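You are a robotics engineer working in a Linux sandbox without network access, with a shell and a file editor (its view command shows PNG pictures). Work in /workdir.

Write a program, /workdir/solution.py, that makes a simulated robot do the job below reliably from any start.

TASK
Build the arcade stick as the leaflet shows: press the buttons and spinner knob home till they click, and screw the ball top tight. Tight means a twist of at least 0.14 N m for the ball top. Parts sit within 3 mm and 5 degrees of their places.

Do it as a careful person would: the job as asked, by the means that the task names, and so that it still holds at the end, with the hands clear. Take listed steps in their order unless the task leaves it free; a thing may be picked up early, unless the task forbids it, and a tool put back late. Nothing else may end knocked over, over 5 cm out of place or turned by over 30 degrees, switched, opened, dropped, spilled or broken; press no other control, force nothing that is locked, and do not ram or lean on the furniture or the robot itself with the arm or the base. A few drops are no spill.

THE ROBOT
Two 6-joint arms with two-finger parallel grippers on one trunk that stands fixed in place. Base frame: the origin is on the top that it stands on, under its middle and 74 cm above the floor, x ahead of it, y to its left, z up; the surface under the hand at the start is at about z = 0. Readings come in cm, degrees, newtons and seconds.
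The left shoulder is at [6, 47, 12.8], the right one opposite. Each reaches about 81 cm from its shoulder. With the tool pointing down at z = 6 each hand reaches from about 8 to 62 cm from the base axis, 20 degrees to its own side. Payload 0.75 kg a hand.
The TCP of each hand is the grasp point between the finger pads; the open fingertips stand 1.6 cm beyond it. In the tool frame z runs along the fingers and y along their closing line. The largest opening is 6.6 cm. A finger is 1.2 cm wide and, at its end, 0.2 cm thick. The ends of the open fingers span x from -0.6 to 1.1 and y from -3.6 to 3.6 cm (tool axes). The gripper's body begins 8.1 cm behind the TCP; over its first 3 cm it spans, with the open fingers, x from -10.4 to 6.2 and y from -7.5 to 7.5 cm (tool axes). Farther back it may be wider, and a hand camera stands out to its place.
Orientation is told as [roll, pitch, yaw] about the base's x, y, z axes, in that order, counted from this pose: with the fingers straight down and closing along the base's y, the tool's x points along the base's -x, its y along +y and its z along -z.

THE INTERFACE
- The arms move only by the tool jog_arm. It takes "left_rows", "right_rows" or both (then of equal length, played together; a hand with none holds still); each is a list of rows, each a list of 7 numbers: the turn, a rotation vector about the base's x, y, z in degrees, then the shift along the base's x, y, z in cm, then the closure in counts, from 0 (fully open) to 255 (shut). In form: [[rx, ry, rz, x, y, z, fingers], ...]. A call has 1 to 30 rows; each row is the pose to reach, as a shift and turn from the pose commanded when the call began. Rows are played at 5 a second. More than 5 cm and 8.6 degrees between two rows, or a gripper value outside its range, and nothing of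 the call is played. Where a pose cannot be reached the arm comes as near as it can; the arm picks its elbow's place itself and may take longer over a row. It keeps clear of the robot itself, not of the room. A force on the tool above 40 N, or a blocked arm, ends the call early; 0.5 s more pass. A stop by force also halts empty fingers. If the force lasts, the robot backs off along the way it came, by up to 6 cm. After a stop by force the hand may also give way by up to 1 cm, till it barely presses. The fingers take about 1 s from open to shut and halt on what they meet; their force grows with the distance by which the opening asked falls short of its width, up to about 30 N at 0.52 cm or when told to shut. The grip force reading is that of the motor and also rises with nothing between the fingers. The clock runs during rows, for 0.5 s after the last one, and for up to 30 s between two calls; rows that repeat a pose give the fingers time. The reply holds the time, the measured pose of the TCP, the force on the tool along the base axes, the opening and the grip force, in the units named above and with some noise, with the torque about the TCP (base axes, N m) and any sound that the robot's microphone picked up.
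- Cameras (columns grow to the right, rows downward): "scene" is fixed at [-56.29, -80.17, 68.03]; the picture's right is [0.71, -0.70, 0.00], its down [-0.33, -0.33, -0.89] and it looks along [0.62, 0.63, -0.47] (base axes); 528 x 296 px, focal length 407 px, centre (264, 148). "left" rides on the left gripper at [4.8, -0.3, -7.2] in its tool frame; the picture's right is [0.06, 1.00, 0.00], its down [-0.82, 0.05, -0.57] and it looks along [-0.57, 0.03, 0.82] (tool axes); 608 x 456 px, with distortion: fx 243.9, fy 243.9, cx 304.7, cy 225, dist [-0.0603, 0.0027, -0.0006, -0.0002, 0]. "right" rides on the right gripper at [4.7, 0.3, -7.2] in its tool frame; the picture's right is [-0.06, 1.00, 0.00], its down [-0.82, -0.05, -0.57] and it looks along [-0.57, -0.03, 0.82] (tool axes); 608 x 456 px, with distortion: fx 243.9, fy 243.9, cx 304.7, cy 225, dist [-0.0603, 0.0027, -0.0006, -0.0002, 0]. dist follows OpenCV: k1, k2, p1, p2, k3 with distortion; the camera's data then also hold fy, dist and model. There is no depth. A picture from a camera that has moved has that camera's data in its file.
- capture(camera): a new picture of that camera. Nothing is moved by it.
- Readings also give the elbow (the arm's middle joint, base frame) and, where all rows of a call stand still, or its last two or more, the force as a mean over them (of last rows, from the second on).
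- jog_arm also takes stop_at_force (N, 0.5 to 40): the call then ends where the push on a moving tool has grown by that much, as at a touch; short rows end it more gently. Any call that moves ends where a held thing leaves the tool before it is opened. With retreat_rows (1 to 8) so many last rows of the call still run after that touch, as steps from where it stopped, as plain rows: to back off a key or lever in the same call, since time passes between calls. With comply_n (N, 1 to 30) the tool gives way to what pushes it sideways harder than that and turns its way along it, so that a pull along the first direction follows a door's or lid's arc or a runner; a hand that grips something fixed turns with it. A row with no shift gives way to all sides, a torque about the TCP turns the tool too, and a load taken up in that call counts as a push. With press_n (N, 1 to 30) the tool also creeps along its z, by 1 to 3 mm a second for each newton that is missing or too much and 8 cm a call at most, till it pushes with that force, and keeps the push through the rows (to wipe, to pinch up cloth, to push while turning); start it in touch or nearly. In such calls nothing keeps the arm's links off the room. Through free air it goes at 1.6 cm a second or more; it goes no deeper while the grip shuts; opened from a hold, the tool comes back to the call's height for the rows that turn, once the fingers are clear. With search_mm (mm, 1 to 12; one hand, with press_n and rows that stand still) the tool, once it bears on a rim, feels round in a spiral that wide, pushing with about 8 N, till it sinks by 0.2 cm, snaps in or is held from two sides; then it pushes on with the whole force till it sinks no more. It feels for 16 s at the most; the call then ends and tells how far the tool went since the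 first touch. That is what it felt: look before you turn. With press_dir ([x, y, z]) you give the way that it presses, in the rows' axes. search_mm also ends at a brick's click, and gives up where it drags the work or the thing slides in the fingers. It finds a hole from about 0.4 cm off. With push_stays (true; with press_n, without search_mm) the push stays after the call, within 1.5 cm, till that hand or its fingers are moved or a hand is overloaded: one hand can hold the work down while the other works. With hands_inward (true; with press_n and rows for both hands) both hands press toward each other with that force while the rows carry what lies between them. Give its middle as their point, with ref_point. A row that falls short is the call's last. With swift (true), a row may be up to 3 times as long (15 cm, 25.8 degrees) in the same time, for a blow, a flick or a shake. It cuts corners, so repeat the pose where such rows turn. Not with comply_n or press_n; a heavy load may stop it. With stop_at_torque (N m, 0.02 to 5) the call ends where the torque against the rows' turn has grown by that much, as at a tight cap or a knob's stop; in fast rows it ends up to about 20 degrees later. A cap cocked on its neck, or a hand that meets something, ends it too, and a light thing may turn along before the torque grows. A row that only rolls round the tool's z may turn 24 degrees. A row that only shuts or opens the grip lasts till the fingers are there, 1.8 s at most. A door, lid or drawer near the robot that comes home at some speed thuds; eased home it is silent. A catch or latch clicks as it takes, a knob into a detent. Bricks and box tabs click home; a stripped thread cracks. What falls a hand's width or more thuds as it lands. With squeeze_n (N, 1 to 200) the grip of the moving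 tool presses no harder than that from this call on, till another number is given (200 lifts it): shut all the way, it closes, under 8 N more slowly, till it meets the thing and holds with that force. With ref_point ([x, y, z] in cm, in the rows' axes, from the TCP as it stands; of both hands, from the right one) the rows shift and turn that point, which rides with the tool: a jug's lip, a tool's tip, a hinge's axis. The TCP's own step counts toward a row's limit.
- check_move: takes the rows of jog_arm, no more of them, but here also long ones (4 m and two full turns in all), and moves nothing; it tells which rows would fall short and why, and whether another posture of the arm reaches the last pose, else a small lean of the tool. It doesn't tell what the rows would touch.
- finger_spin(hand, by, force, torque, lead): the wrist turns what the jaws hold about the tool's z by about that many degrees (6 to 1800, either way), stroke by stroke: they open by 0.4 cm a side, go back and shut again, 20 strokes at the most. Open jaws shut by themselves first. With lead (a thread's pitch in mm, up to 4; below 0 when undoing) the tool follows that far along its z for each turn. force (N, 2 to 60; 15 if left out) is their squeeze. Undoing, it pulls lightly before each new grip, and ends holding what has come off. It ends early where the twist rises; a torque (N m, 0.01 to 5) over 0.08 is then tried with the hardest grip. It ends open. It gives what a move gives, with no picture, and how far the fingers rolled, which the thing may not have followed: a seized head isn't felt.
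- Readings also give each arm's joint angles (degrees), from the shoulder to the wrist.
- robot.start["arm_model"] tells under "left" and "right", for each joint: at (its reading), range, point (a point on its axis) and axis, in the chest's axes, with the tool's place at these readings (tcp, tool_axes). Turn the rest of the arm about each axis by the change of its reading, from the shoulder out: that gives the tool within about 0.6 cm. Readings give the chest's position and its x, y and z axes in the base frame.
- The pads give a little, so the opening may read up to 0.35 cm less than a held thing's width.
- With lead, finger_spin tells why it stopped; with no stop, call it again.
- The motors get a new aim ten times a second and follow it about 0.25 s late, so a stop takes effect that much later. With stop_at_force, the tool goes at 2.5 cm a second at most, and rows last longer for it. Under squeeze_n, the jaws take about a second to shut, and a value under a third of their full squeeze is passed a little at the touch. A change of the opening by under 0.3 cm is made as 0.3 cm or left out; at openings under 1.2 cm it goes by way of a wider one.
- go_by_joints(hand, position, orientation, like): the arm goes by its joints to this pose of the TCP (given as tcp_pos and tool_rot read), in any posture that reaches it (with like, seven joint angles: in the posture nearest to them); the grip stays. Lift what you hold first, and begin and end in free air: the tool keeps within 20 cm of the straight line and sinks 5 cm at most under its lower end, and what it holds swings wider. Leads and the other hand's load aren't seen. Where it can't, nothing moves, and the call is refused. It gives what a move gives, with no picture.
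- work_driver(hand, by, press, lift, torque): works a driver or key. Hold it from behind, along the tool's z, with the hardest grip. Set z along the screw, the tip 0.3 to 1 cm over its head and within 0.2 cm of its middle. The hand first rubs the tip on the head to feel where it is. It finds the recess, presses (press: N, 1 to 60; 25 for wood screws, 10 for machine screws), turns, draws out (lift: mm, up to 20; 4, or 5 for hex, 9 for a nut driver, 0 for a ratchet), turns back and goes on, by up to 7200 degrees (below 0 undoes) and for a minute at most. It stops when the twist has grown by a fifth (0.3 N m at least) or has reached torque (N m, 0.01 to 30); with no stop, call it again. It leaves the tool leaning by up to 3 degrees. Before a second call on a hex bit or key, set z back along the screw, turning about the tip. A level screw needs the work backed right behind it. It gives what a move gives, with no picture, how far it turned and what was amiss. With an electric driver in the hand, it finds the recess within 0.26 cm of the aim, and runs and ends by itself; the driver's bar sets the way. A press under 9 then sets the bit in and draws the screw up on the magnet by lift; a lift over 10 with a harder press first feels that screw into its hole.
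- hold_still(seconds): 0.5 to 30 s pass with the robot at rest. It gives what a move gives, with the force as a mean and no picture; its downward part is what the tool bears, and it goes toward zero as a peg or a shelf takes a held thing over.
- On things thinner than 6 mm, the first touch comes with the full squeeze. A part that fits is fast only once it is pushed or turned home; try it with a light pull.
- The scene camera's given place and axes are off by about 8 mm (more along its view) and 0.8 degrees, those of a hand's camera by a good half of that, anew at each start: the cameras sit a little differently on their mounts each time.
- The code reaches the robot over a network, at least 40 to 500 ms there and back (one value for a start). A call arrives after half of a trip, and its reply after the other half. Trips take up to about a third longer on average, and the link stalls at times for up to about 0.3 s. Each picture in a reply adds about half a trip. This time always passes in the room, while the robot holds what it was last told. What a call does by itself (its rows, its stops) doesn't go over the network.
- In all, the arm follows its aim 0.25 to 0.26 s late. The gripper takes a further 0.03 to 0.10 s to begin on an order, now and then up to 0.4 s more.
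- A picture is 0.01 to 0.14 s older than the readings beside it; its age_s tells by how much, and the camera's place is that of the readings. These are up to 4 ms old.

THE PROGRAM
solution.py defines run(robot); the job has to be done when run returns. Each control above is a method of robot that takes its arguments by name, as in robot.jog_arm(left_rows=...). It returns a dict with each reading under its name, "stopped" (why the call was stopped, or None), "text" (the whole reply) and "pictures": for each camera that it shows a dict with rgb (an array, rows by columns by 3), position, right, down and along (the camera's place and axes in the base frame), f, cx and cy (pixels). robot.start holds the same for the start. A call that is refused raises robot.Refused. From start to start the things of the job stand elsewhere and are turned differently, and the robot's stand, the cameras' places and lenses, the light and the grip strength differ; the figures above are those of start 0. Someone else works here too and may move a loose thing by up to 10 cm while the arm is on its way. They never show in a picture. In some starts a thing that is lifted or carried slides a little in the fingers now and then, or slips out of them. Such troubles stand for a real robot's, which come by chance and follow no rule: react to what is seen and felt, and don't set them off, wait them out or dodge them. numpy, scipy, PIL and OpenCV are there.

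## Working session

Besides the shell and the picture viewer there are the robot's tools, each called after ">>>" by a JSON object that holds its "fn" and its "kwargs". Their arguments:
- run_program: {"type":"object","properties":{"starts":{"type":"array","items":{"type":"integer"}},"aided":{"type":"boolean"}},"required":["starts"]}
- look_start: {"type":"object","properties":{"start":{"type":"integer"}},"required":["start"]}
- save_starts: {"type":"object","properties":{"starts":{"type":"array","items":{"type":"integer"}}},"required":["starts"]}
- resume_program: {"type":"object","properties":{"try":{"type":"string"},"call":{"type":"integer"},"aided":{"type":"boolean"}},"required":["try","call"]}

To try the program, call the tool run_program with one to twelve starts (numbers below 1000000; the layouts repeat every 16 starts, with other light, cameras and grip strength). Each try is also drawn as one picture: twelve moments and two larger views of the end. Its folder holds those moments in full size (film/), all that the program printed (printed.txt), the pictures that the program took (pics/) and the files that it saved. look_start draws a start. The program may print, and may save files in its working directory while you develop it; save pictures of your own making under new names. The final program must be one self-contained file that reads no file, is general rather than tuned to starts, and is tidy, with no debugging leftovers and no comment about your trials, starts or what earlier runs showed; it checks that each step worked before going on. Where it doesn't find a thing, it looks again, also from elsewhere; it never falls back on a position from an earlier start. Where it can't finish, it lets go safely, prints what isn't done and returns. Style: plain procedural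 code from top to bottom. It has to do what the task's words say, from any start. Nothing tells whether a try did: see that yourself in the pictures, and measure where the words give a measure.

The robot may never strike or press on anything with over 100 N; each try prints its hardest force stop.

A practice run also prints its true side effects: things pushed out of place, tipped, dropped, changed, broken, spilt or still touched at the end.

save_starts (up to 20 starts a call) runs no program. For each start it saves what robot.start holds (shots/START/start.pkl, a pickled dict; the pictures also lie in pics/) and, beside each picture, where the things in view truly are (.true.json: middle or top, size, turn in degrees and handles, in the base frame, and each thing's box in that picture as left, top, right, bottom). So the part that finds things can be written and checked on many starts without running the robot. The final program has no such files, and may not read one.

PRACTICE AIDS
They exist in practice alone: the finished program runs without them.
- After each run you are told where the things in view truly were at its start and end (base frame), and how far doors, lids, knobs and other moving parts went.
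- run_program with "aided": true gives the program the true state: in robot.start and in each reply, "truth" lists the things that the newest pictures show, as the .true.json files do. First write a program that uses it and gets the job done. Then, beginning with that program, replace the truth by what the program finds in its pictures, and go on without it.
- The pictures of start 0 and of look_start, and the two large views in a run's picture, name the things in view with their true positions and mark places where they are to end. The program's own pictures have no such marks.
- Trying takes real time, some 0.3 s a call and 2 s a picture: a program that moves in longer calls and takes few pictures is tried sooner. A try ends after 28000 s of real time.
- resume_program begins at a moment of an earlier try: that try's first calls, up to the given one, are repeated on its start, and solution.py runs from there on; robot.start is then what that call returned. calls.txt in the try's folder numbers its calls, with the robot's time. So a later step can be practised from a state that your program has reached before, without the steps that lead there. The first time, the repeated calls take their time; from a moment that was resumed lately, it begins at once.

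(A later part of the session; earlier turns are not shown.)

>>> {"fn": "run_program", "kwargs": {"starts": [171,172,173,174,175,176,177,178,179,180,181,182]}}

```text
start 171: the program ran to its end; ended at 1426 s after 698 calls; force stops 0; side effects: none; picture: runs/047_start171/film.png
truly, at the start (base frame, cm): arcade stick case middle [29.8, -3.0, 4.6], turned -90.0 degrees; shaft sleeve middle [11.4, 17.1, 1.3], turned 79.0 degrees; dust washer middle [31.5, 28.7, 2.1], turned -85.0 degrees; large arcade button middle [46.7, -35.0, 1.2], turned 144.0 degrees; large arcade button middle [33.6, -51.3, 1.2], turned -82.0 degrees; large arcade button middle [25.5, -46.6, 1.2], turned -168.0 degrees; large arcade button middle [19.8, -37.5, 1.2], turned -101.0 degrees; large arcade button middle [28.5, -27.6, 1.2], turned -47.0 degrees; large arcade button middle [10.0, -32.5, 1.2], turned 107.0 degrees; large arcade button middle [38.2, -28.4, 1.2], turned -9.0 degrees; large arcade button middle [11.6, -15.0, 1.2], turned 151.0 degrees; small arcade button middle [17.6, 30.8, 1.2], turned 138.0 degrees; small arcade button middle [13.5, 5.6, 1.2], turned 108.0 degrees; small arcade button middle [14.5, 12.9, 1.2], turned -10.0 degrees; small arcade button middle [7.1, 11.8, 1.2], turned 166.0 degrees; spinner knob middle [38.2, 42.2, 0.9], turned -57.0 degrees
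truly, at the end (base frame, cm): arcade stick case middle [29.8, -3.0, 4.6], turned -90.0 degrees; dust washer middle [28.6, 6.8, 5.7], turned -75.0 degrees; large arcade button middle [26.9, -13.2, 5.2], turned 165.0 degrees; large arcade button middle [30.8, -13.2, 5.2], turned -24.0 degrees; large arcade button middle [31.4, -5.8, 5.2], turned -88.0 degrees; large arcade button middle [31.4, -9.5, 5.2], turned -76.0 degrees; large arcade button middle [27.5, -5.8, 5.2], turned 63.0 degrees; large arcade button middle [27.5, -9.5, 5.2], turned -23.0 degrees; large arcade button middle [26.1, -2.2, 5.2], turned 112.0 degrees; large arcade button middle [30.0, -2.2, 5.2], turned 134.0 degrees; small arcade button middle [36.8, -13.2, 5.2], turned 75.0 degrees; small arcade button middle [36.8, -5.8, 5.2], turned 59.0 degrees; small arcade button middle [36.8, -9.5, 5.2], turned -61.0 degrees; small arcade button middle [36.8, -2.2, 5.2], turned -166.0 degrees; spinner knob middle [36.4, 7.4, 6.8], turned -57.0 degrees; ball top middle [28.6, 6.8, 9.9], turned -28.0 degrees

start 172: the program ran to its end; ended at 1679 s after 757 calls; force stops 0; side effects: none; picture: runs/047_start172/film.png
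truly, at the start (base frame, cm): arcade stick case middle [33.6, 11.7, 4.6], turned -92.0 degrees; shaft sleeve middle [31.3, 45.8, 1.3], turned -123.0 degrees; dust washer middle [48.5, 42.3, 2.1], turned -94.0 degrees; large arcade button middle [31.8, -31.8, 1.2], turned -87.0 degrees; large arcade button middle [35.8, -13.0, 1.2], turned -100.0 degrees; large arcade button middle [10.9, 3.5, 1.2], turned -25.0 degrees; large arcade button middle [27.2, -22.9, 1.2], turned 19.0 degrees; large arcade button middle [43.2, -18.4, 1.2], turned -109.0 degrees; large arcade button middle [25.0, -35.5, 1.2], turned -44.0 degrees; large arcade button middle [10.0, -16.4, 1.2], turned 64.0 degrees; large arcade button middle [47.0, -27.3, 1.2], turned -108.0 degrees; small arcade button middle [40.6, 52.3, 1.2], turned 117.0 degrees; small arcade button middle [21.2, 52.1, 1.2], turned -159.0 degrees; small arcade button middle [26.1, 57.5, 1.2], turned 161.0 degrees; small arcade button middle [12.2, 24.4, 1.2], turned -89.0 degrees; spinner knob middle [35.8, 40.3, 0.9], turned 152.0 degrees
truly, at the end (base frame, cm): arcade stick case middle [33.5, 11.8, 4.6], turned -92.0 degrees; shaft sleeve middle [32.6, 21.6, 6.9], turned -152.0 degrees; dust washer middle [32.6, 21.6, 5.7], turned -113.0 degrees; large arcade button middle [30.3, 1.7, 5.2], turned -74.0 degrees; large arcade button middle [29.9, 12.7, 5.2], turned -19.0 degrees; large arcade button middle [35.0, 8.9, 5.2], turned 42.0 degrees; large arcade button middle [34.9, 5.2, 5.2], turned 57.0 degrees; large arcade button middle [31.2, 9.0, 5.2], turned -28.0 degrees; large arcade button middle [31.0, 5.3, 5.2], turned -37.0 degrees; large arcade button middle [34.2, 1.5, 5.2], turned 37.0 degrees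; large arcade button middle [33.8, 12.6, 5.2], turned -28.0 degrees; small arcade button middle [40.2, 1.3, 5.2], turned 35.0 degrees; small arcade button middle [40.3, 5.0, 5.2], turned -108.0 degrees; small arcade button middle [40.4, 8.7, 5.2], turned 59.0 degrees; small arcade button middle [40.6, 12.3, 5.2], turned -60.0 degrees; spinner knob middle [40.5, 22.0, 6.8], turned 153.0 degrees

start 173: the program ran to its end; ended at 1405 s after 685 calls; force stops 0; side effects: none; picture: runs/047_start173/film.png
truly, at the start (base frame, cm): arcade stick case middle [26.1, -6.0, 4.6], turned -4.0 degrees; shaft sleeve middle [21.9, 26.0, 1.3], turned -50.0 degrees; dust washer middle [41.9, 32.1, 2.1], turned -106.0 degrees; large arcade button middle [41.4, -46.8, 1.2], turned 9.0 degrees; large arcade button middle [23.1, -31.7, 1.2], turned -156.0 degrees; large arcade button middle [50.7, -39.3, 1.2], turned -156.0 degrees; large arcade button middle [28.7, -21.8, 1.2], turned 94.0 degrees; large arcade button middle [39.9, -22.6, 1.2], turned 90.0 degrees; large arcade button middle [32.0, -46.6, 1.2], turned 91.0 degrees; large arcade button middle [49.9, -20.8, 1.2], turned 129.0 degrees; large arcade button middle [30.3, -28.9, 1.2], turned -52.0 degrees; small arcade button middle [23.4, 38.7, 1.2], turned -88.0 degrees; small arcade button middle [34.8, 13.0, 1.2], turned 176.0 degrees; small arcade button middle [41.7, 17.2, 1.2], turned -56.0 degrees; small arcade button middle [48.3, 5.2, 1.2], turned 168.0 degrees; spinner knob middle [37.1, 46.0, 0.9], turned -101.0 degrees
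truly, at the end (base frame, cm): arcade stick case middle [26.0, -6.1, 4.6], turned -4.0 degrees; shaft sleeve middle [16.1, -6.7, 6.9], turned -87.0 degrees; dust washer middle [16.1, -6.7, 5.7], turned -165.0 degrees; large arcade button middle [36.0, -9.6, 5.2], turned 141.0 degrees; large arcade button middle [36.3, -5.7, 5.2], turned 178.0 degrees; large arcade button middle [28.9, -4.6, 5.2], turned -129.0 degrees; large arcade button middle [32.6, -4.9, 5.2], turned 34.0 degrees; large arcade button middle [28.7, -8.5, 5.2], turned 67.0 degrees; large arcade button middle [32.4, -8.8, 5.2], turned -138.0 degrees; large arcade button middle [25.0, -9.7, 5.2], turned 145.0 degrees; large arcade button middle [25.2, -5.8, 5.2], turned -41.0 degrees; small arcade button middle [36.6, 0.3, 5.2], turned -87.0 degrees; small arcade button middle [29.3, 0.7, 5.2], turned -133.0 degrees; small arcade button middle [32.9, 0.5, 5.2], turned -22.0 degrees; small arcade button middle [25.7, 1.0, 5.2], turned -144.0 degrees; spinner knob middle [16.1, 1.2, 6.8], turned 79.0 degrees

start 174: the program ran to its end; ended at 1569 s after 776 calls; force stops 0; side effects: none; picture: runs/047_start174/film.png
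truly, at the start (base frame, cm): arcade stick case middle [34.5, 17.2, 4.6], turned -89.0 degrees; shaft sleeve middle [37.8, 59.9, 1.3], turned 151.0 degrees; dust washer middle [37.2, 46.0, 2.1], turned -91.0 degrees; large arcade button middle [38.5, -6.9, 1.2], turned -84.0 degrees; large arcade button middle [41.9, -14.1, 1.2], turned -176.0 degrees; large arcade button middle [12.4, 12.0, 1.2], turned 150.0 degrees; large arcade button middle [33.0, -14.6, 1.2], turned 78.0 degrees; large arcade button middle [16.6, -24.8, 1.2], turned -124.0 degrees; large arcade button middle [47.9, -3.1, 1.2], turned -117.0 degrees; large arcade button middle [14.4, -6.5, 1.2], turned 111.0 degrees; large arcade button middle [8.4, 6.3, 1.2], turned 3.0 degrees; small arcade button middle [17.8, 55.0, 1.2], turned 127.0 degrees; small arcade button middle [44.6, 58.2, 1.2], turned 164.0 degrees; small arcade button middle [46.4, 40.0, 1.2], turned -175.0 degrees; small arcade button middle [53.0, 47.9, 1.2], turned 108.0 degrees; spinner knob middle [19.5, 42.9, 0.9], turned -12.0 degrees
truly, at the end (base frame, cm): arcade stick case middle [34.5, 17.2, 4.6], turned -89.0 degrees; dust washer middle [33.1, 27.0, 5.7], turned -122.0 degrees; large arcade button middle [34.7, 18.0, 5.2], turned -23.0 degrees; large arcade button middle [35.7, 7.0, 5.2], turned -136.0 degrees; large arcade button middle [32.3, 10.7, 5.2], turned -179.0 degrees; large arcade button middle [32.2, 14.4, 5.2], turned 151.0 degrees; large arcade button middle [36.2, 10.8, 5.2], turned -97.0 degrees; large arcade button middle [36.1, 14.5, 5.2], turned -67.0 degrees; large arcade button middle [30.8, 18.0, 5.2], turned 162.0 degrees; large arcade button middle [31.8, 7.0, 5.2], turned 143.0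 degrees; small arcade button middle [41.7, 7.1, 5.2], turned 46.0 degrees; small arcade button middle [41.6, 10.8, 5.2], turned 81.0 degrees; small arcade button middle [41.5, 14.5, 5.2], turned 155.0 degrees; small arcade button middle [41.5, 18.1, 5.2], turned 66.0 degrees; spinner knob middle [40.9, 27.7, 6.8], turned -1.0 degrees; ball top middle [33.1, 27.0, 9.9], turned -24.0 degrees

start 175: the program ran to its end; ended at 1917 s after 952 calls; force stops 0; side effects: none; picture: runs/047_start175/film.png
truly, at the start (base frame, cm): arcade stick case middle [34.8, 7.0, 4.6], turned -90.0 degrees; shaft sleeve middle [27.5, 38.9, 1.3], turned 119.0 degrees; dust washer middle [41.6, 38.9, 2.1], turned -92.0 degrees; large arcade button middle [60.6, -22.5, 1.2], turned 42.0 degrees; large arcade button middle [29.8, -17.9, 1.2], turned 72.0 degrees; large arcade button middle [41.1, -39.1, 1.2], turned 102.0 degrees; large arcade button middle [13.5, -35.3, 1.2], turned 166.0 degrees; large arcade button middle [48.1, -6.7, 1.2], turned 179.0 degrees; large arcade button middle [16.7, 12.8, 1.2], turned 178.0 degrees; large arcade button middle [22.9, -25.1, 1.2], turned -68.0 degrees; large arcade button middle [36.7, -20.3, 1.2], turned -39.0 degrees; small arcade button middle [25.7, 33.9, 1.2], turned 84.0 degrees; small arcade button middle [57.2, 36.9, 1.2], turned -41.0 degrees; small arcade button middle [26.8, 28.7, 1.2], turned -120.0 degrees; small arcade button middle [20.2, 27.0, 1.2], turned 147.0 degrees; spinner knob middle [12.5, 27.0, 0.9], turned 110.0 degrees
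truly, at the end (base frame, cm): arcade stick case middle [34.8, 7.0, 4.6], turned -90.0 degrees; dust washer middle [33.6, 16.8, 5.7], turned -110.0 degrees; large arcade button middle [31.9, -3.2, 5.2], turned 51.0 degrees; large arcade button middle [31.1, 7.8, 5.2], turned 153.0 degrees; large arcade button middle [32.5, 0.5, 5.2], turned 146.0 degrees; large arcade button middle [36.4, 0.5, 5.2], turned -148.0 degrees; large arcade button middle [32.5, 4.2, 5.2], turned -53.0 degrees; large arcade button middle [36.4, 4.2, 5.2], turned -163.0 degrees; large arcade button middle [35.8, -3.2, 5.2], turned -67.0 degrees; large arcade button middle [35.0, 7.8, 5.2], turned 28.0 degrees; small arcade button middle [41.8, -3.2, 5.2], turned 1.0 degrees; small arcade button middle [41.8, 0.5, 5.2], turned -12.0 degrees; small arcade button middle [41.8, 4.2, 5.2], turned 165.0 degrees; small arcade button middle [41.8, 7.8, 5.2], turned 147.0 degrees; spinner knob middle [41.4, 17.4, 6.8], turned 171.0 degrees; ball top middle [33.6, 16.8, 9.9], turned -43.0 degrees

start 176: the program ran to its end; ended at 1368 s after 696 calls; force stops 0; side effects: none; picture: runs/047_start176/film.png
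truly, at the start (base frame, cm): arcade stick case middle [29.8, 2.0, 4.6], turned -90.0 degrees; shaft sleeve middle [27.0, 23.0, 1.3], turned 143.0 degrees; dust washer middle [36.9, 33.2, 2.1], turned -113.0 degrees; large arcade button middle [35.9, -19.2, 1.2], turned -164.0 degrees; large arcade button middle [12.8, -3.4, 1.2], turned 25.0 degrees; large arcade button middle [52.4, -26.3, 1.2], turned 15.0 degrees; large arcade button middle [25.9, -18.9, 1.2], turned 171.0 degrees; large arcade button middle [4.1, -30.6, 1.2], turned -28.0 degrees; large arcade button middle [43.6, 7.7, 1.2], turned 101.0 degrees; large arcade button middle [23.1, -32.0, 1.2], turned 27.0 degrees; large arcade button middle [38.1, -33.2, 1.2], turned 86.0 degrees; small arcade button middle [10.9, 29.5, 1.2], turned -159.0 degrees; small arcade button middle [26.7, 35.3, 1.2], turned -54.0 degrees; small arcade button middle [47.1, 31.3, 1.2], turned -7.0 degrees; spinner knob middle [51.2, 43.3, 0.9], turned 29.0 degrees; ball top middle [26.3, 28.3, 1.6], turned 87.0 degrees
truly, at the end (base frame, cm): arcade stick case middle [29.8, 2.0, 4.6], turned -90.0 degrees; shaft sleeve middle [28.6, 11.8, 6.9], turned -168.0 degrees; dust washer middle [28.6, 11.8, 5.7], turned -124.0 degrees; large arcade button middle [26.9, -8.2, 5.2], turned -151.0 degrees; large arcade button middle [26.1, 2.8, 5.2], turned -53.0 degrees; large arcade button middle [27.5, -4.5, 5.2], turned 135.0 degrees; large arcade button middle [27.5, -0.8, 5.2], turned -109.0 degrees; large arcade button middle [31.4, -4.5, 5.2], turned -56.0 degrees; large arcade button middle [31.4, -0.8, 5.2], turned 41.0 degrees; large arcade button middle [30.8, -8.2, 5.2], turned 31.0 degrees; large arcade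 button middle [30.0, 2.8, 5.2], turned 119.0 degrees; small arcade button middle [36.8, -8.2, 5.2], turned -178.0 degrees; small arcade button middle [36.8, -4.5, 5.2], turned -159.0 degrees; small arcade button middle [36.8, -0.8, 5.2], turned -59.0 degrees; small arcade button middle [36.8, 2.8, 5.2], turned 12.0 degrees; spinner knob middle [36.4, 12.4, 6.8], turned 18.0 degrees

start 177: the program ran to its end; ended at 1925 s after 814 calls; force stops 0; side effects: none; picture: runs/047_start177/film.png
truly, at the start (base frame, cm): arcade stick case middle [34.8, -8.0, 4.6], turned -90.0 degrees; dust washer middle [44.3, 22.3, 2.1], turned -92.0 degrees; large arcade button middle [37.6, -31.6, 1.2], turned 102.0 degrees; large arcade button middle [31.6, -30.5, 1.2], turned 148.0 degrees; large arcade button middle [29.9, -37.5, 1.2], turned -128.0 degrees; large arcade button middle [26.9, -44.1, 1.2], turned -157.0 degrees; large arcade button middle [12.9, -23.3, 1.2], turned -71.0 degrees; large arcade button middle [44.4, -40.1, 1.2], turned 169.0 degrees; large arcade button middle [58.7, -35.5, 1.2], turned 127.0 degrees; large arcade button middle [33.9, -44.7, 1.2], turned -174.0 degrees; small arcade button middle [18.1, -5.4, 1.2], turned -173.0 degrees; small arcade button middle [48.5, 3.5, 1.2], turned -158.0 degrees; small arcade button middle [28.8, 28.7, 1.2], turned 127.0 degrees; small arcade button middle [15.3, 2.6, 1.2], turned -80.0 degrees; ball top middle [29.6, 16.4, 1.6], turned -4.0 degrees; peg board middle [44.3, 22.3, 1.2], turned -92.0 degrees
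truly, at the end (base frame, cm): arcade stick case middle [34.7, -8.0, 4.6], turned -90.0 degrees; dust washer middle [33.5, 1.8, 5.7], turned 162.0 degrees; large arcade button middle [34.9, -7.2, 5.2], turned 124.0 degrees; large arcade button middle [31.0, -7.2, 5.2], turned -101.0 degrees; large arcade button middle [36.3, -10.8, 5.2], turned -67.0 degrees; large arcade button middle [36.4, -14.5, 5.2], turned -98.0 degrees; large arcade button middle [32.5, -14.5, 5.2], turned -148.0 degrees; large arcade button middle [35.8, -18.2, 5.2], turned -82.0 degrees; large arcade button middle [31.9, -18.2, 5.2], turned -128.0 degrees; small arcade button middle [41.7, -7.2, 5.2], turned 167.0 degrees; small arcade button middle [41.7, -10.8, 5.2], turned 115.0 degrees; small arcade button middle [41.8, -14.5, 5.2], turned 70.0 degrees; small arcade button middle [41.8, -18.2, 5.2], turned 132.0 degrees; spinner knob middle [41.3, 2.4, 6.8], turned 60.0 degrees; ball top middle [33.5, 1.8, 9.9], turned 16.0 degrees; peg board middle [44.1, 22.6, 1.2], turned -92.0 degrees

start 178: the program ran to its end; ended at 1698 s after 747 calls; force stops 0; side effects: none; picture: runs/047_start178/film.png
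truly, at the start (base frame, cm): arcade stick case middle [32.4, -4.7, 4.6], turned -92.0 degrees; shaft sleeve middle [28.9, 29.5, 1.3], turned 131.0 degrees; dust washer middle [37.8, 27.0, 2.1], turned -90.0 degrees; large arcade button middle [29.0, -27.9, 1.2], turned -169.0 degrees; large arcade button middle [43.6, -31.8, 1.2], turned 168.0 degrees; large arcade button middle [16.7, -15.2, 1.2], turned -69.0 degrees; large arcade button middle [15.4, -1.3, 1.2], turned -21.0 degrees; large arcade button middle [6.5, -23.2, 1.2], turned 112.0 degrees; large arcade button middle [10.0, -30.6, 1.2], turned -168.0 degrees; large arcade button middle [17.6, -37.5, 1.2], turned -95.0 degrees; large arcade button middle [23.6, -46.1, 1.2], turned -35.0 degrees; small arcade button middle [23.2, 21.6, 1.2], turned -122.0 degrees; small arcade button middle [8.7, 3.4, 1.2], turned -98.0 degrees; small arcade button middle [48.4, 37.8, 1.2], turned 111.0 degrees; small arcade button middle [14.7, 36.1, 1.2], turned 69.0 degrees; spinner knob middle [44.5, 29.6, 0.9], turned -42.0 degrees
truly, at the end (base frame, cm): arcade stick case middle [32.4, -4.6, 4.6], turned -92.0 degrees; dust washer middle [31.5, 5.1, 5.7], turned -90.0 degrees; large arcade button middle [32.6, -3.9, 5.2], turned -155.0 degrees; large arcade button middle [28.7, -3.7, 5.2], turned -58.0 degrees; large arcade button middle [33.8, -7.5, 5.2], turned 3.0 degrees; large arcade button middle [30.0, -7.4, 5.2], turned 40.0 degrees; large arcade button middle [33.7, -11.2, 5.2], turned 82.0 degrees; large arcade button middle [29.8, -11.0, 5.2], turned 152.0 degrees; large arcade button middle [33.0, -14.9, 5.2], turned -85.0 degrees; large arcade button middle [29.1, -14.7, 5.2], turned 8.0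 degrees; small arcade button middle [39.4, -4.1, 5.2], turned -165.0 degrees; small arcade button middle [39.2, -7.7, 5.2], turned -86.0 degrees; small arcade button middle [39.1, -11.4, 5.2], turned 25.0 degrees; small arcade button middle [38.9, -15.1, 5.2], turned 7.0 degrees; spinner knob middle [39.4, 5.5, 6.8], turned -40.0 degrees; ball top middle [31.6, 5.2, 9.9], turned 50.0 degrees

start 179: the program ran to its end; ended at 1366 s after 656 calls; force stops 0; side effects: none; picture: runs/047_start179/film.png
truly, at the start (base frame, cm): arcade stick case middle [19.8, 7.0, 4.6], turned -90.0 degrees; shaft sleeve middle [-0.2, 28.3, 1.3], turned -97.0 degrees; dust washer middle [28.9, 35.5, 2.1], turned -96.0 degrees; large arcade button middle [7.8, -29.5, 1.2], turned 14.0 degrees; large arcade button middle [34.7, -24.7, 1.2], turned -149.0 degrees; large arcade button middle [29.6, -32.7, 1.2], turned -56.0 degrees; large arcade button middle [13.5, -21.7, 1.2], turned 144.0 degrees; large arcade button middle [22.2, -32.7, 1.2], turned -138.0 degrees; large arcade button middle [17.3, -15.2, 1.2], turned -24.0 degrees; large arcade button middle [32.7, -14.6, 1.2], turned 58.0 degrees; large arcade button middle [5.0, -8.5, 1.2], turned -5.0 degrees; small arcade button middle [-5.7, 25.7, 1.2], turned 120.0 degrees; small arcade button middle [21.1, 34.8, 1.2], turned 11.0 degrees; small arcade button middle [42.8, 38.4, 1.2], turned 43.0 degrees; small arcade button middle [21.9, 47.7, 1.2], turned -9.0 degrees; spinner knob middle [5.3, 21.1, 0.9], turned 179.0 degrees
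truly, at the end (base frame, cm): arcade stick case middle [19.8, 7.0, 4.6], turned -90.0 degrees; shaft sleeve middle [18.6, 16.8, 6.9], turned -16.0 degrees; dust washer middle [18.5, 16.8, 5.7], turned -94.0 degrees; large arcade button middle [16.9, -3.2, 5.2], turned -16.0 degrees; large arcade button middle [20.8, -3.2, 5.2], turned -142.0 degrees; large arcade button middle [17.5, 0.5, 5.2], turned -33.0 degrees; large arcade button middle [17.5, 4.2, 5.2], turned -131.0 degrees; large arcade button middle [21.4, 0.5, 5.2], turned -108.0 degrees; large arcade button middle [21.4, 4.2, 5.2], turned -17.0 degrees; large arcade button middle [16.1, 7.8, 5.2], turned 49.0 degrees; large arcade button middle [20.0, 7.8, 5.2], turned 42.0 degrees; small arcade button middle [26.8, 7.8, 5.2], turned 175.0 degrees; small arcade button middle [26.8, 4.2, 5.2], turned -17.0 degrees; small arcade button middle [26.8, 0.5, 5.2], turned -11.0 degrees; small arcade button middle [26.8, -3.2, 5.2], turned -79.0 degrees; spinner knob middle [26.4, 17.4, 6.8], turned -175.0 degrees

start 180: the program ran to its end; ended at 1735 s after 825 calls; force stops 0; side effects: none; picture: runs/047_start180/film.png
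truly, at the start (base frame, cm): arcade stick case middle [35.7, -13.3, 4.6], turned -91.0 degrees; shaft sleeve middle [37.5, 6.6, 1.3], turned -177.0 degrees; dust washer middle [43.2, 15.3, 2.1], turned -92.0 degrees; large arcade button middle [20.1, -41.7, 1.2], turned -161.0 degrees; large arcade button middle [32.3, -42.3, 1.2], turned 78.0 degrees; large arcade button middle [20.5, -30.8, 1.2], turned 26.0 degrees; large arcade button middle [21.3, -20.9, 1.2], turned -110.0 degrees; large arcade button middle [35.1, -49.8, 1.2], turned 29.0 degrees; large arcade button middle [20.6, -54.1, 1.2], turned -85.0 degrees; large arcade button middle [36.6, -35.9, 1.2], turned 106.0 degrees; large arcade button middle [52.5, -37.1, 1.2], turned -162.0 degrees; small arcade button middle [36.2, 15.3, 1.2], turned -16.0 degrees; small arcade button middle [39.9, 28.4, 1.2], turned -70.0 degrees; small arcade button middle [8.8, 4.1, 1.2], turned -164.0 degrees; small arcade button middle [16.3, 0.4, 1.2], turned -137.0 degrees; spinner knob middle [27.6, 34.8, 0.9], turned 162.0 degrees
truly, at the end (base frame, cm): arcade stick case middle [35.7, -13.4, 4.6], turned -91.0 degrees; shaft sleeve middle [34.6, -3.5, 6.9], turned 122.0 degrees; dust washer middle [34.6, -3.5, 5.7], turned -95.0 degrees; large arcade button middle [35.9, -12.6, 5.2], turned -130.0 degrees; large arcade button middle [36.6, -23.6, 5.2], turned 119.0 degrees; large arcade button middle [37.2, -16.2, 5.2], turned 46.0 degrees; large arcade button middle [33.3, -16.2, 5.2], turned 31.0 degrees; large arcade button middle [37.2, -19.9, 5.2], turned 99.0 degrees; large arcade button middle [33.3, -19.9, 5.2], turned -6.0 degrees; large arcade button middle [32.0, -12.6, 5.2], turned 136.0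 degrees; large arcade button middle [32.7, -23.6, 5.2], turned -138.0 degrees; small arcade button middle [42.6, -23.7, 5.2], turned 154.0 degrees; small arcade button middle [42.6, -16.3, 5.2], turned -139.0 degrees; small arcade button middle [42.6, -20.0, 5.2], turned -154.0 degrees; small arcade button middle [42.7, -12.7, 5.2], turned -177.0 degrees; spinner knob middle [42.4, -3.1, 6.8], turned 84.0 degrees

start 181: the program ran to its end; ended at 1511 s after 711 calls; force stops 0; side effects: none; picture: runs/047_start181/film.png
truly, at the start (base frame, cm): arcade stick case middle [34.8, 2.0, 4.6], turned -90.0 degrees; shaft sleeve middle [34.9, 30.8, 1.3], turned 157.0 degrees; large arcade button middle [34.4, -23.1, 1.2], turned 123.0 degrees; large arcade button middle [43.8, -43.7, 1.2], turned 21.0 degrees; large arcade button middle [51.0, -26.0, 1.2], turned 134.0 degrees; large arcade button middle [34.2, -32.6, 1.2], turned 160.0 degrees; large arcade button middle [19.5, -15.0, 1.2], turned -71.0 degrees; large arcade button middle [14.7, -32.2, 1.2], turned 129.0 degrees; large arcade button middle [23.8, -33.5, 1.2], turned -139.0 degrees; large arcade button middle [53.2, -17.7, 1.2], turned 89.0 degrees; small arcade button middle [12.8, 23.2, 1.2], turned 27.0 degrees; small arcade button middle [20.7, 26.8, 1.2], turned 172.0 degrees; small arcade button middle [16.5, 2.1, 1.2], turned -172.0 degrees; spinner knob middle [28.6, 38.4, 0.9], turned -61.0 degrees; ball top middle [41.0, 41.0, 2.4], turned 63.0 degrees; peg board middle [42.8, 32.0, 1.2], turned -90.0 degrees
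truly, at the end (base frame, cm): arcade stick case middle [34.7, 2.1, 4.6], turned -90.0 degrees; shaft sleeve middle [33.4, 11.9, 6.9], turned 163.0 degrees; dust washer middle [33.5, 12.0, 5.7], turned -70.0 degrees; large arcade button middle [34.9, 2.9, 5.2], turned 141.0 degrees; large arcade button middle [31.0, 2.9, 5.2], turned 62.0 degrees; large arcade button middle [36.3, -0.7, 5.2], turned -166.0 degrees; large arcade button middle [36.3, -4.4, 5.2], turned -172.0 degrees; large arcade button middle [32.4, -0.7, 5.2], turned 20.0 degrees; large arcade button middle [32.4, -4.4, 5.2], turned 118.0 degrees; large arcade button middle [35.8, -8.1, 5.2], turned -128.0 degrees; large arcade button middle [31.9, -8.1, 5.2], turned 100.0 degrees; small arcade button middle [41.8, -8.0, 5.2], turned -9.0 degrees; small arcade button middle [41.7, -4.3, 5.2], turned 121.0 degrees; small arcade button middle [41.7, -0.6, 5.2], turned 166.0 degrees; small arcade button middle [41.7, 3.0, 5.2], turned 11.0 degrees; spinner knob middle [41.2, 12.6, 6.8], turned -54.0 degrees

start 182: the program ran to its end; ended at 1460 s after 695 calls; force stops 0; side effects: none; picture: runs/047_start182/film.png
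truly, at the start (base frame, cm): arcade stick case middle [27.6, -4.0, 4.6], turned -88.0 degrees; shaft sleeve middle [25.8, 15.5, 1.3], turned -120.0 degrees; dust washer middle [36.9, 30.8, 2.1], turned -100.0 degrees; large arcade button middle [28.4, -37.7, 1.2], turned -125.0 degrees; large arcade button middle [38.8, -24.2, 1.2], turned 7.0 degrees; large arcade button middle [4.6, -27.6, 1.2], turned -72.0 degrees; large arcade button middle [28.9, -44.3, 1.2], turned -28.0 degrees; large arcade button middle [11.2, -23.5, 1.2], turned 30.0 degrees; large arcade button middle [31.4, -27.5, 1.2], turned 89.0 degrees; large arcade button middle [19.6, -25.7, 1.2], turned 58.0 degrees; large arcade button middle [14.4, -34.3, 1.2], turned 67.0 degrees; small arcade button middle [20.4, 44.9, 1.2], turned -1.0 degrees; small arcade button middle [1.3, 32.1, 1.2], turned 61.0 degrees; small arcade button middle [29.4, 21.8, 1.2], turned 3.0 degrees; small arcade button middle [28.1, 30.3, 1.2], turned 136.0 degrees; spinner knob middle [10.5, 23.7, 0.9], turned -109.0 degrees
truly, at the end (base frame, cm): arcade stick case middle [27.6, -4.0, 4.6], turned -88.0 degrees; dust washer middle [26.0, 5.8, 5.7], turned -99.0 degrees; large arcade button middle [25.2, -14.3, 5.2], turned -104.0 degrees; large arcade button middle [23.9, -3.3, 5.2], turned 80.0 degrees; large arcade button middle [25.6, -10.6, 5.2], turned -119.0 degrees; large arcade button middle [29.5, -10.4, 5.2], turned 35.0 degrees; large arcade button middle [25.5, -6.9, 5.2], turned 99.0 degrees; large arcade button middle [29.4, -6.7, 5.2], turned 140.0 degrees; large arcade button middle [29.1, -14.1, 5.2], turned 39.0 degrees; large arcade button middle [27.8, -3.2, 5.2], turned 135.0 degrees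; small arcade button middle [34.6, -2.9, 5.2], turned 78.0 degrees; small arcade button middle [34.9, -10.2, 5.2], turned -125.0 degrees; small arcade button middle [34.8, -6.5, 5.2], turned -29.0 degrees; small arcade button middle [35.1, -13.9, 5.2], turned -131.0 degrees; spinner knob middle [33.8, 6.7, 6.8], turned -42.0 degrees; ball top middle [26.0, 5.8, 9.9], turned -138.0 degrees
```

```bash
cd /workdir/runs; for d in 047_start*; do echo "$d printed: $(wc -c < $d/printed.txt) spins: $(grep -c finger_spin $d/calls.txt)"; head -c 600 $d/printed.txt; done; ls 047_start171 047_start171/film; ls 047_start171/pics | tail -4
```

```text
047_start171 printed: 0 spins: 13
047_start172 printed: 0 spins: 13
047_start173 printed: 0 spins: 13
047_start174 printed: 0 spins: 13
047_start175 printed: 0 spins: 13
047_start176 printed: 0 spins: 13
047_start177 printed: 0 spins: 25
047_start178 printed: 0 spins: 25
047_start179 printed: 0 spins: 13
047_start180 printed: 0 spins: 25
047_start181 printed: 0 spins: 13
047_start182 printed: 0 spins: 13
047_start171:
calls.txt
film
film.png
pics
printed.txt
solution.py

047_start171/film:
00_0s.png
01_46s.png
02_93s.png
03_163s.png
04_230s.png
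05_325s.png
06_465s.png
07_639s.png
08_877s.png
09_1027s.png
10_1199s.png
11_1426s.png
733_left.json
733_left.png
752_left.json
752_left.png
```

View /workdir/runs/047_start177/film.png

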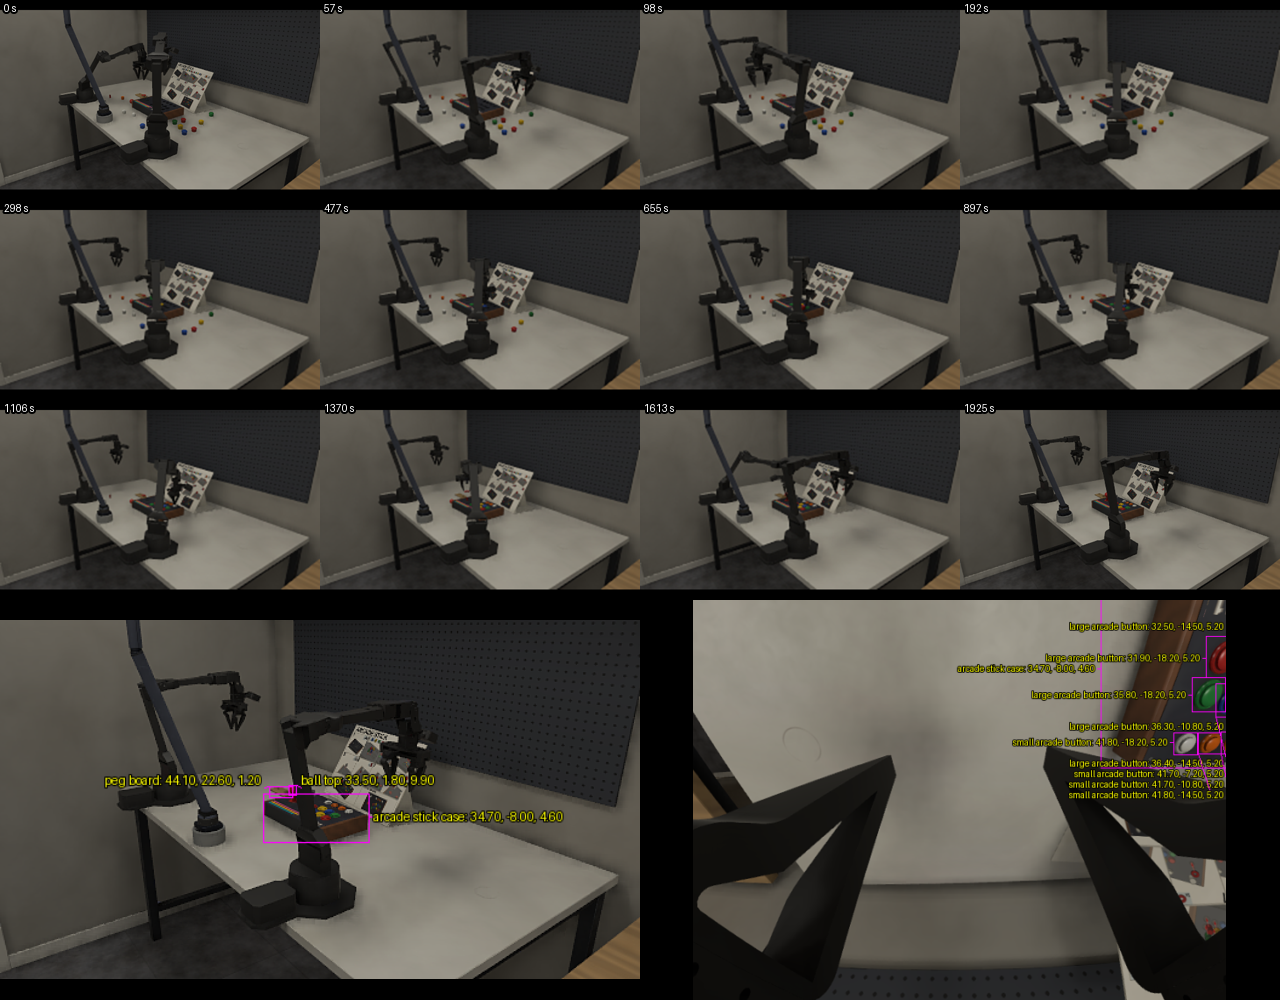

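```bash
cd /workdir/runs; cat > /tmp/last.py <<'EOF'
import sys,glob,os
from PIL import Image, ImageDraw
pre=sys.argv[1]; back=int(sys.argv[2]); out=sys.argv[3]
ds=sorted(glob.glob(pre+'*'))
W=Image.new('RGB',(4*456,3*342))
for i,d in enumerate(ds):
    ps=sorted(glob.glob(d+'/pics/*.png'),key=lambda p:int(os.path.basename(p).split('_')[0]))
    p=ps[-back]
    im=Image.open(p).convert('RGB').resize((456,342))
    ImageDraw.Draw(im).text((4,4),d+' '+os.path.basename(p),fill=(255,255,0))
    W.paste(im,((i%4)*456,(i//4)*342))
W.save(out)
EOF
python3 /tmp/last.py 047 1 /workdir/pics/l1.png; for d in 047_start171 047_start177; do ls $d/pics/*.png | tail -8; tail -25 $d/calls.txt | cut -c1-160; done
```

```text
047_start171/pics/703_left.png
047_start171/pics/707_left.png
047_start171/pics/709_left.png
047_start171/pics/720_right.png
047_start171/pics/724_left.png
047_start171/pics/727_left.png
047_start171/pics/733_left.png
047_start171/pics/752_left.png
674 1197.3 s capture
675 1198.3 s jog_arm
676 1199.2 s jog_arm
677 1200.0 s jog_arm
678 1203.1 s jog_arm
679 1203.3 s capture
680 1211.0 s finger_spin
681 1228.4 s finger_spin
682 1245.4 s finger_spin
683 1262.0 s finger_spin
684 1279.2 s finger_spin
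685 1296.2 s finger_spin
686 1312.9 s finger_spin
687 1329.7 s finger_spin
688 1346.4 s finger_spin
689 1363.6 s finger_spin
690 1380.8 s finger_spin
691 1398.0 s finger_spin
692 1412.7 s finger_spin
693 1414.7 s jog_arm
694 1416.8 s jog_arm
695 1417.8 s jog_arm
696 1418.0 s capture
697 1424.8 s jog_arm
698 1425.9 s jog_arm
047_start177/pics/778_right.png
047_start177/pics/782_right.png
047_start177/pics/785_left.png
047_start177/pics/796_right.png
047_start177/pics/800_left.png
047_start177/pics/803_left.png
047_start177/pics/808_left.png
047_start177/pics/876_left.png
790 1742.9 s jog_arm
791 1744.4 s jog_arm
792 1745.6 s jog_arm
793 1746.8 s jog_arm
794 1748.1 s jog_arm
795 1763.4 s finger_spin
796 1778.2 s finger_spin
797 1793.0 s finger_spin
798 1807.8 s finger_spin
799 1822.3 s finger_spin
800 1837.9 s finger_spin
801 1852.7 s finger_spin
802 1868.3 s finger_spin
803 1869.9 s jog_arm
804 1871.5 s jog_arm
805 1872.8 s jog_arm
806 1874.0 s jog_arm
807 1875.0 s jog_arm
808 1897.6 s finger_spin
809 1911.2 s finger_spin
810 1913.5 s jog_arm
811 1915.7 s jog_arm
812 1916.0 s capture
813 1923.1 s jog_arm
814 1924.4 s jog_arm
```

View /workdir/pics/l1.png

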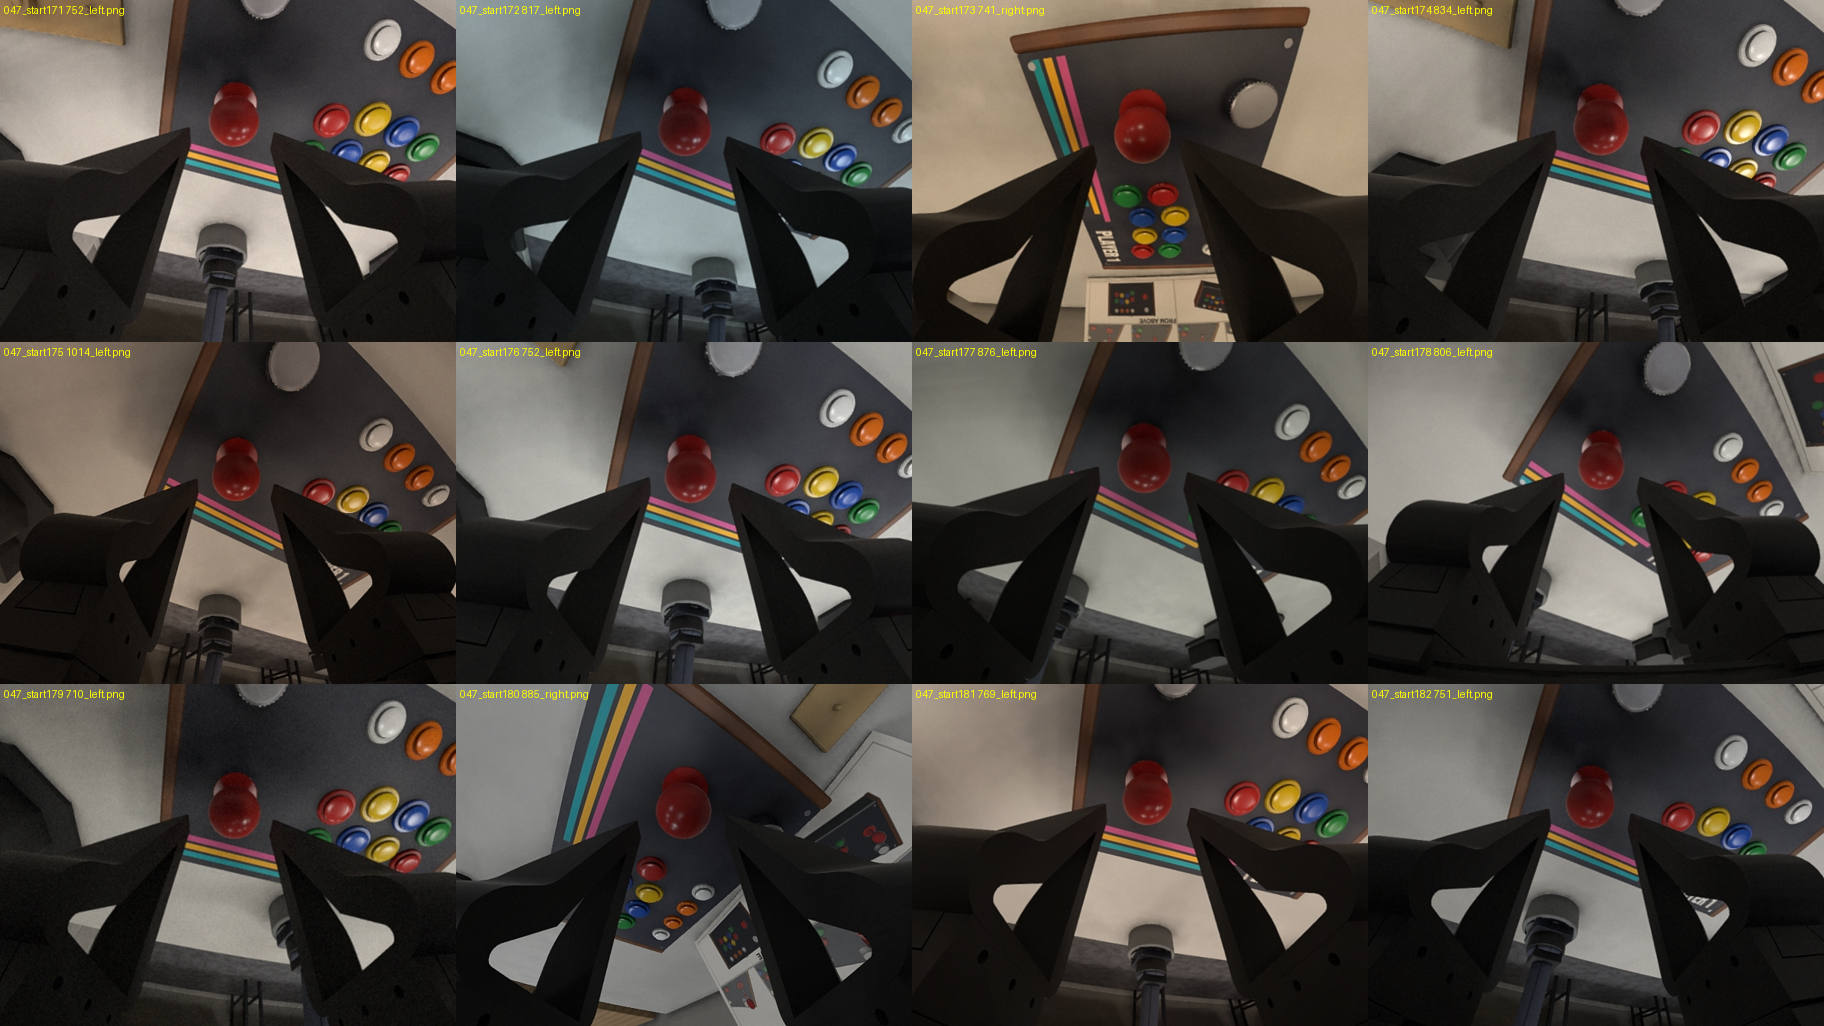

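```bash
cd /workdir; cp solution.py dev/solution_047.py; cp -r dev/src dev/src_047; grep -n "^def " solution.py | tail -32; awk '/^def screw/,0' solution.py | head -330
```

```text
1465:def travel(hand, goal):
1473:def park(hand):
1479:def tour(round_number):
1492:def locate_case(view):
1504:def calibrate(views):
1525:def survey(round_number):
1544:def keep_case_in_sight(view):
1557:def seek_case(hand):
1569:def may_descend(view):
1577:def choose(kind, colour, place):
1587:def look_near(hand, point, colour):
1604:def is_holding(hand):
1611:def is_lying(part):
1615:def held_pose(hand):
1619:def see_held(hand, sunk=False):
1646:def see_underside(hand):
1672:def pick_up(hand, part, T):
1722:def let_go(hand, opening, level):
1736:def set_down(hand, R, spot):
1761:def height_and_miss(pose, place):
1767:def enter(hand, place, R):
1805:def see_seated(hand, part, place):
1823:def note_fall(part):
1829:def has_fallen(hand, part, place):
1838:def press_home(hand, part, place, R, inward):
1860:def spin_ball(hand, part, way):
1888:def take_back(hand, part, T, opening):
1900:def install(hand, place, R):
1938:def free_hand(hand):
1961:def do_step(kind, colour, place):
1988:def give_up(hand):
1996:def run(robot):
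```

```bash
cd /workdir/runs; cat > /tmp/last2.py <<'EOF'
import sys,glob,os
from PIL import Image, ImageDraw
d=sys.argv[1]; a=int(sys.argv[2]); out=sys.argv[3]; step=int(sys.argv[4])
ps=sorted(glob.glob(d+'/pics/*.png'),key=lambda p:int(os.path.basename(p).split('_')[0]))
ps=ps[-a::step][:12]
W=Image.new('RGB',(4*456,3*342))
for i,p in enumerate(ps):
    im=Image.open(p).convert('RGB').resize((456,342))
    ImageDraw.Draw(im).text((4,4),d+' '+os.path.basename(p),fill=(255,255,0))
    W.paste(im,((i%4)*456,(i//4)*342))
W.save(out)
EOF
python3 /tmp/last2.py 047_start177 24 /workdir/pics/l2.png 2;  python3 /tmp/last2.py 047_start181 24 /workdir/pics/l3.png 2
```

```text
(no output)
```

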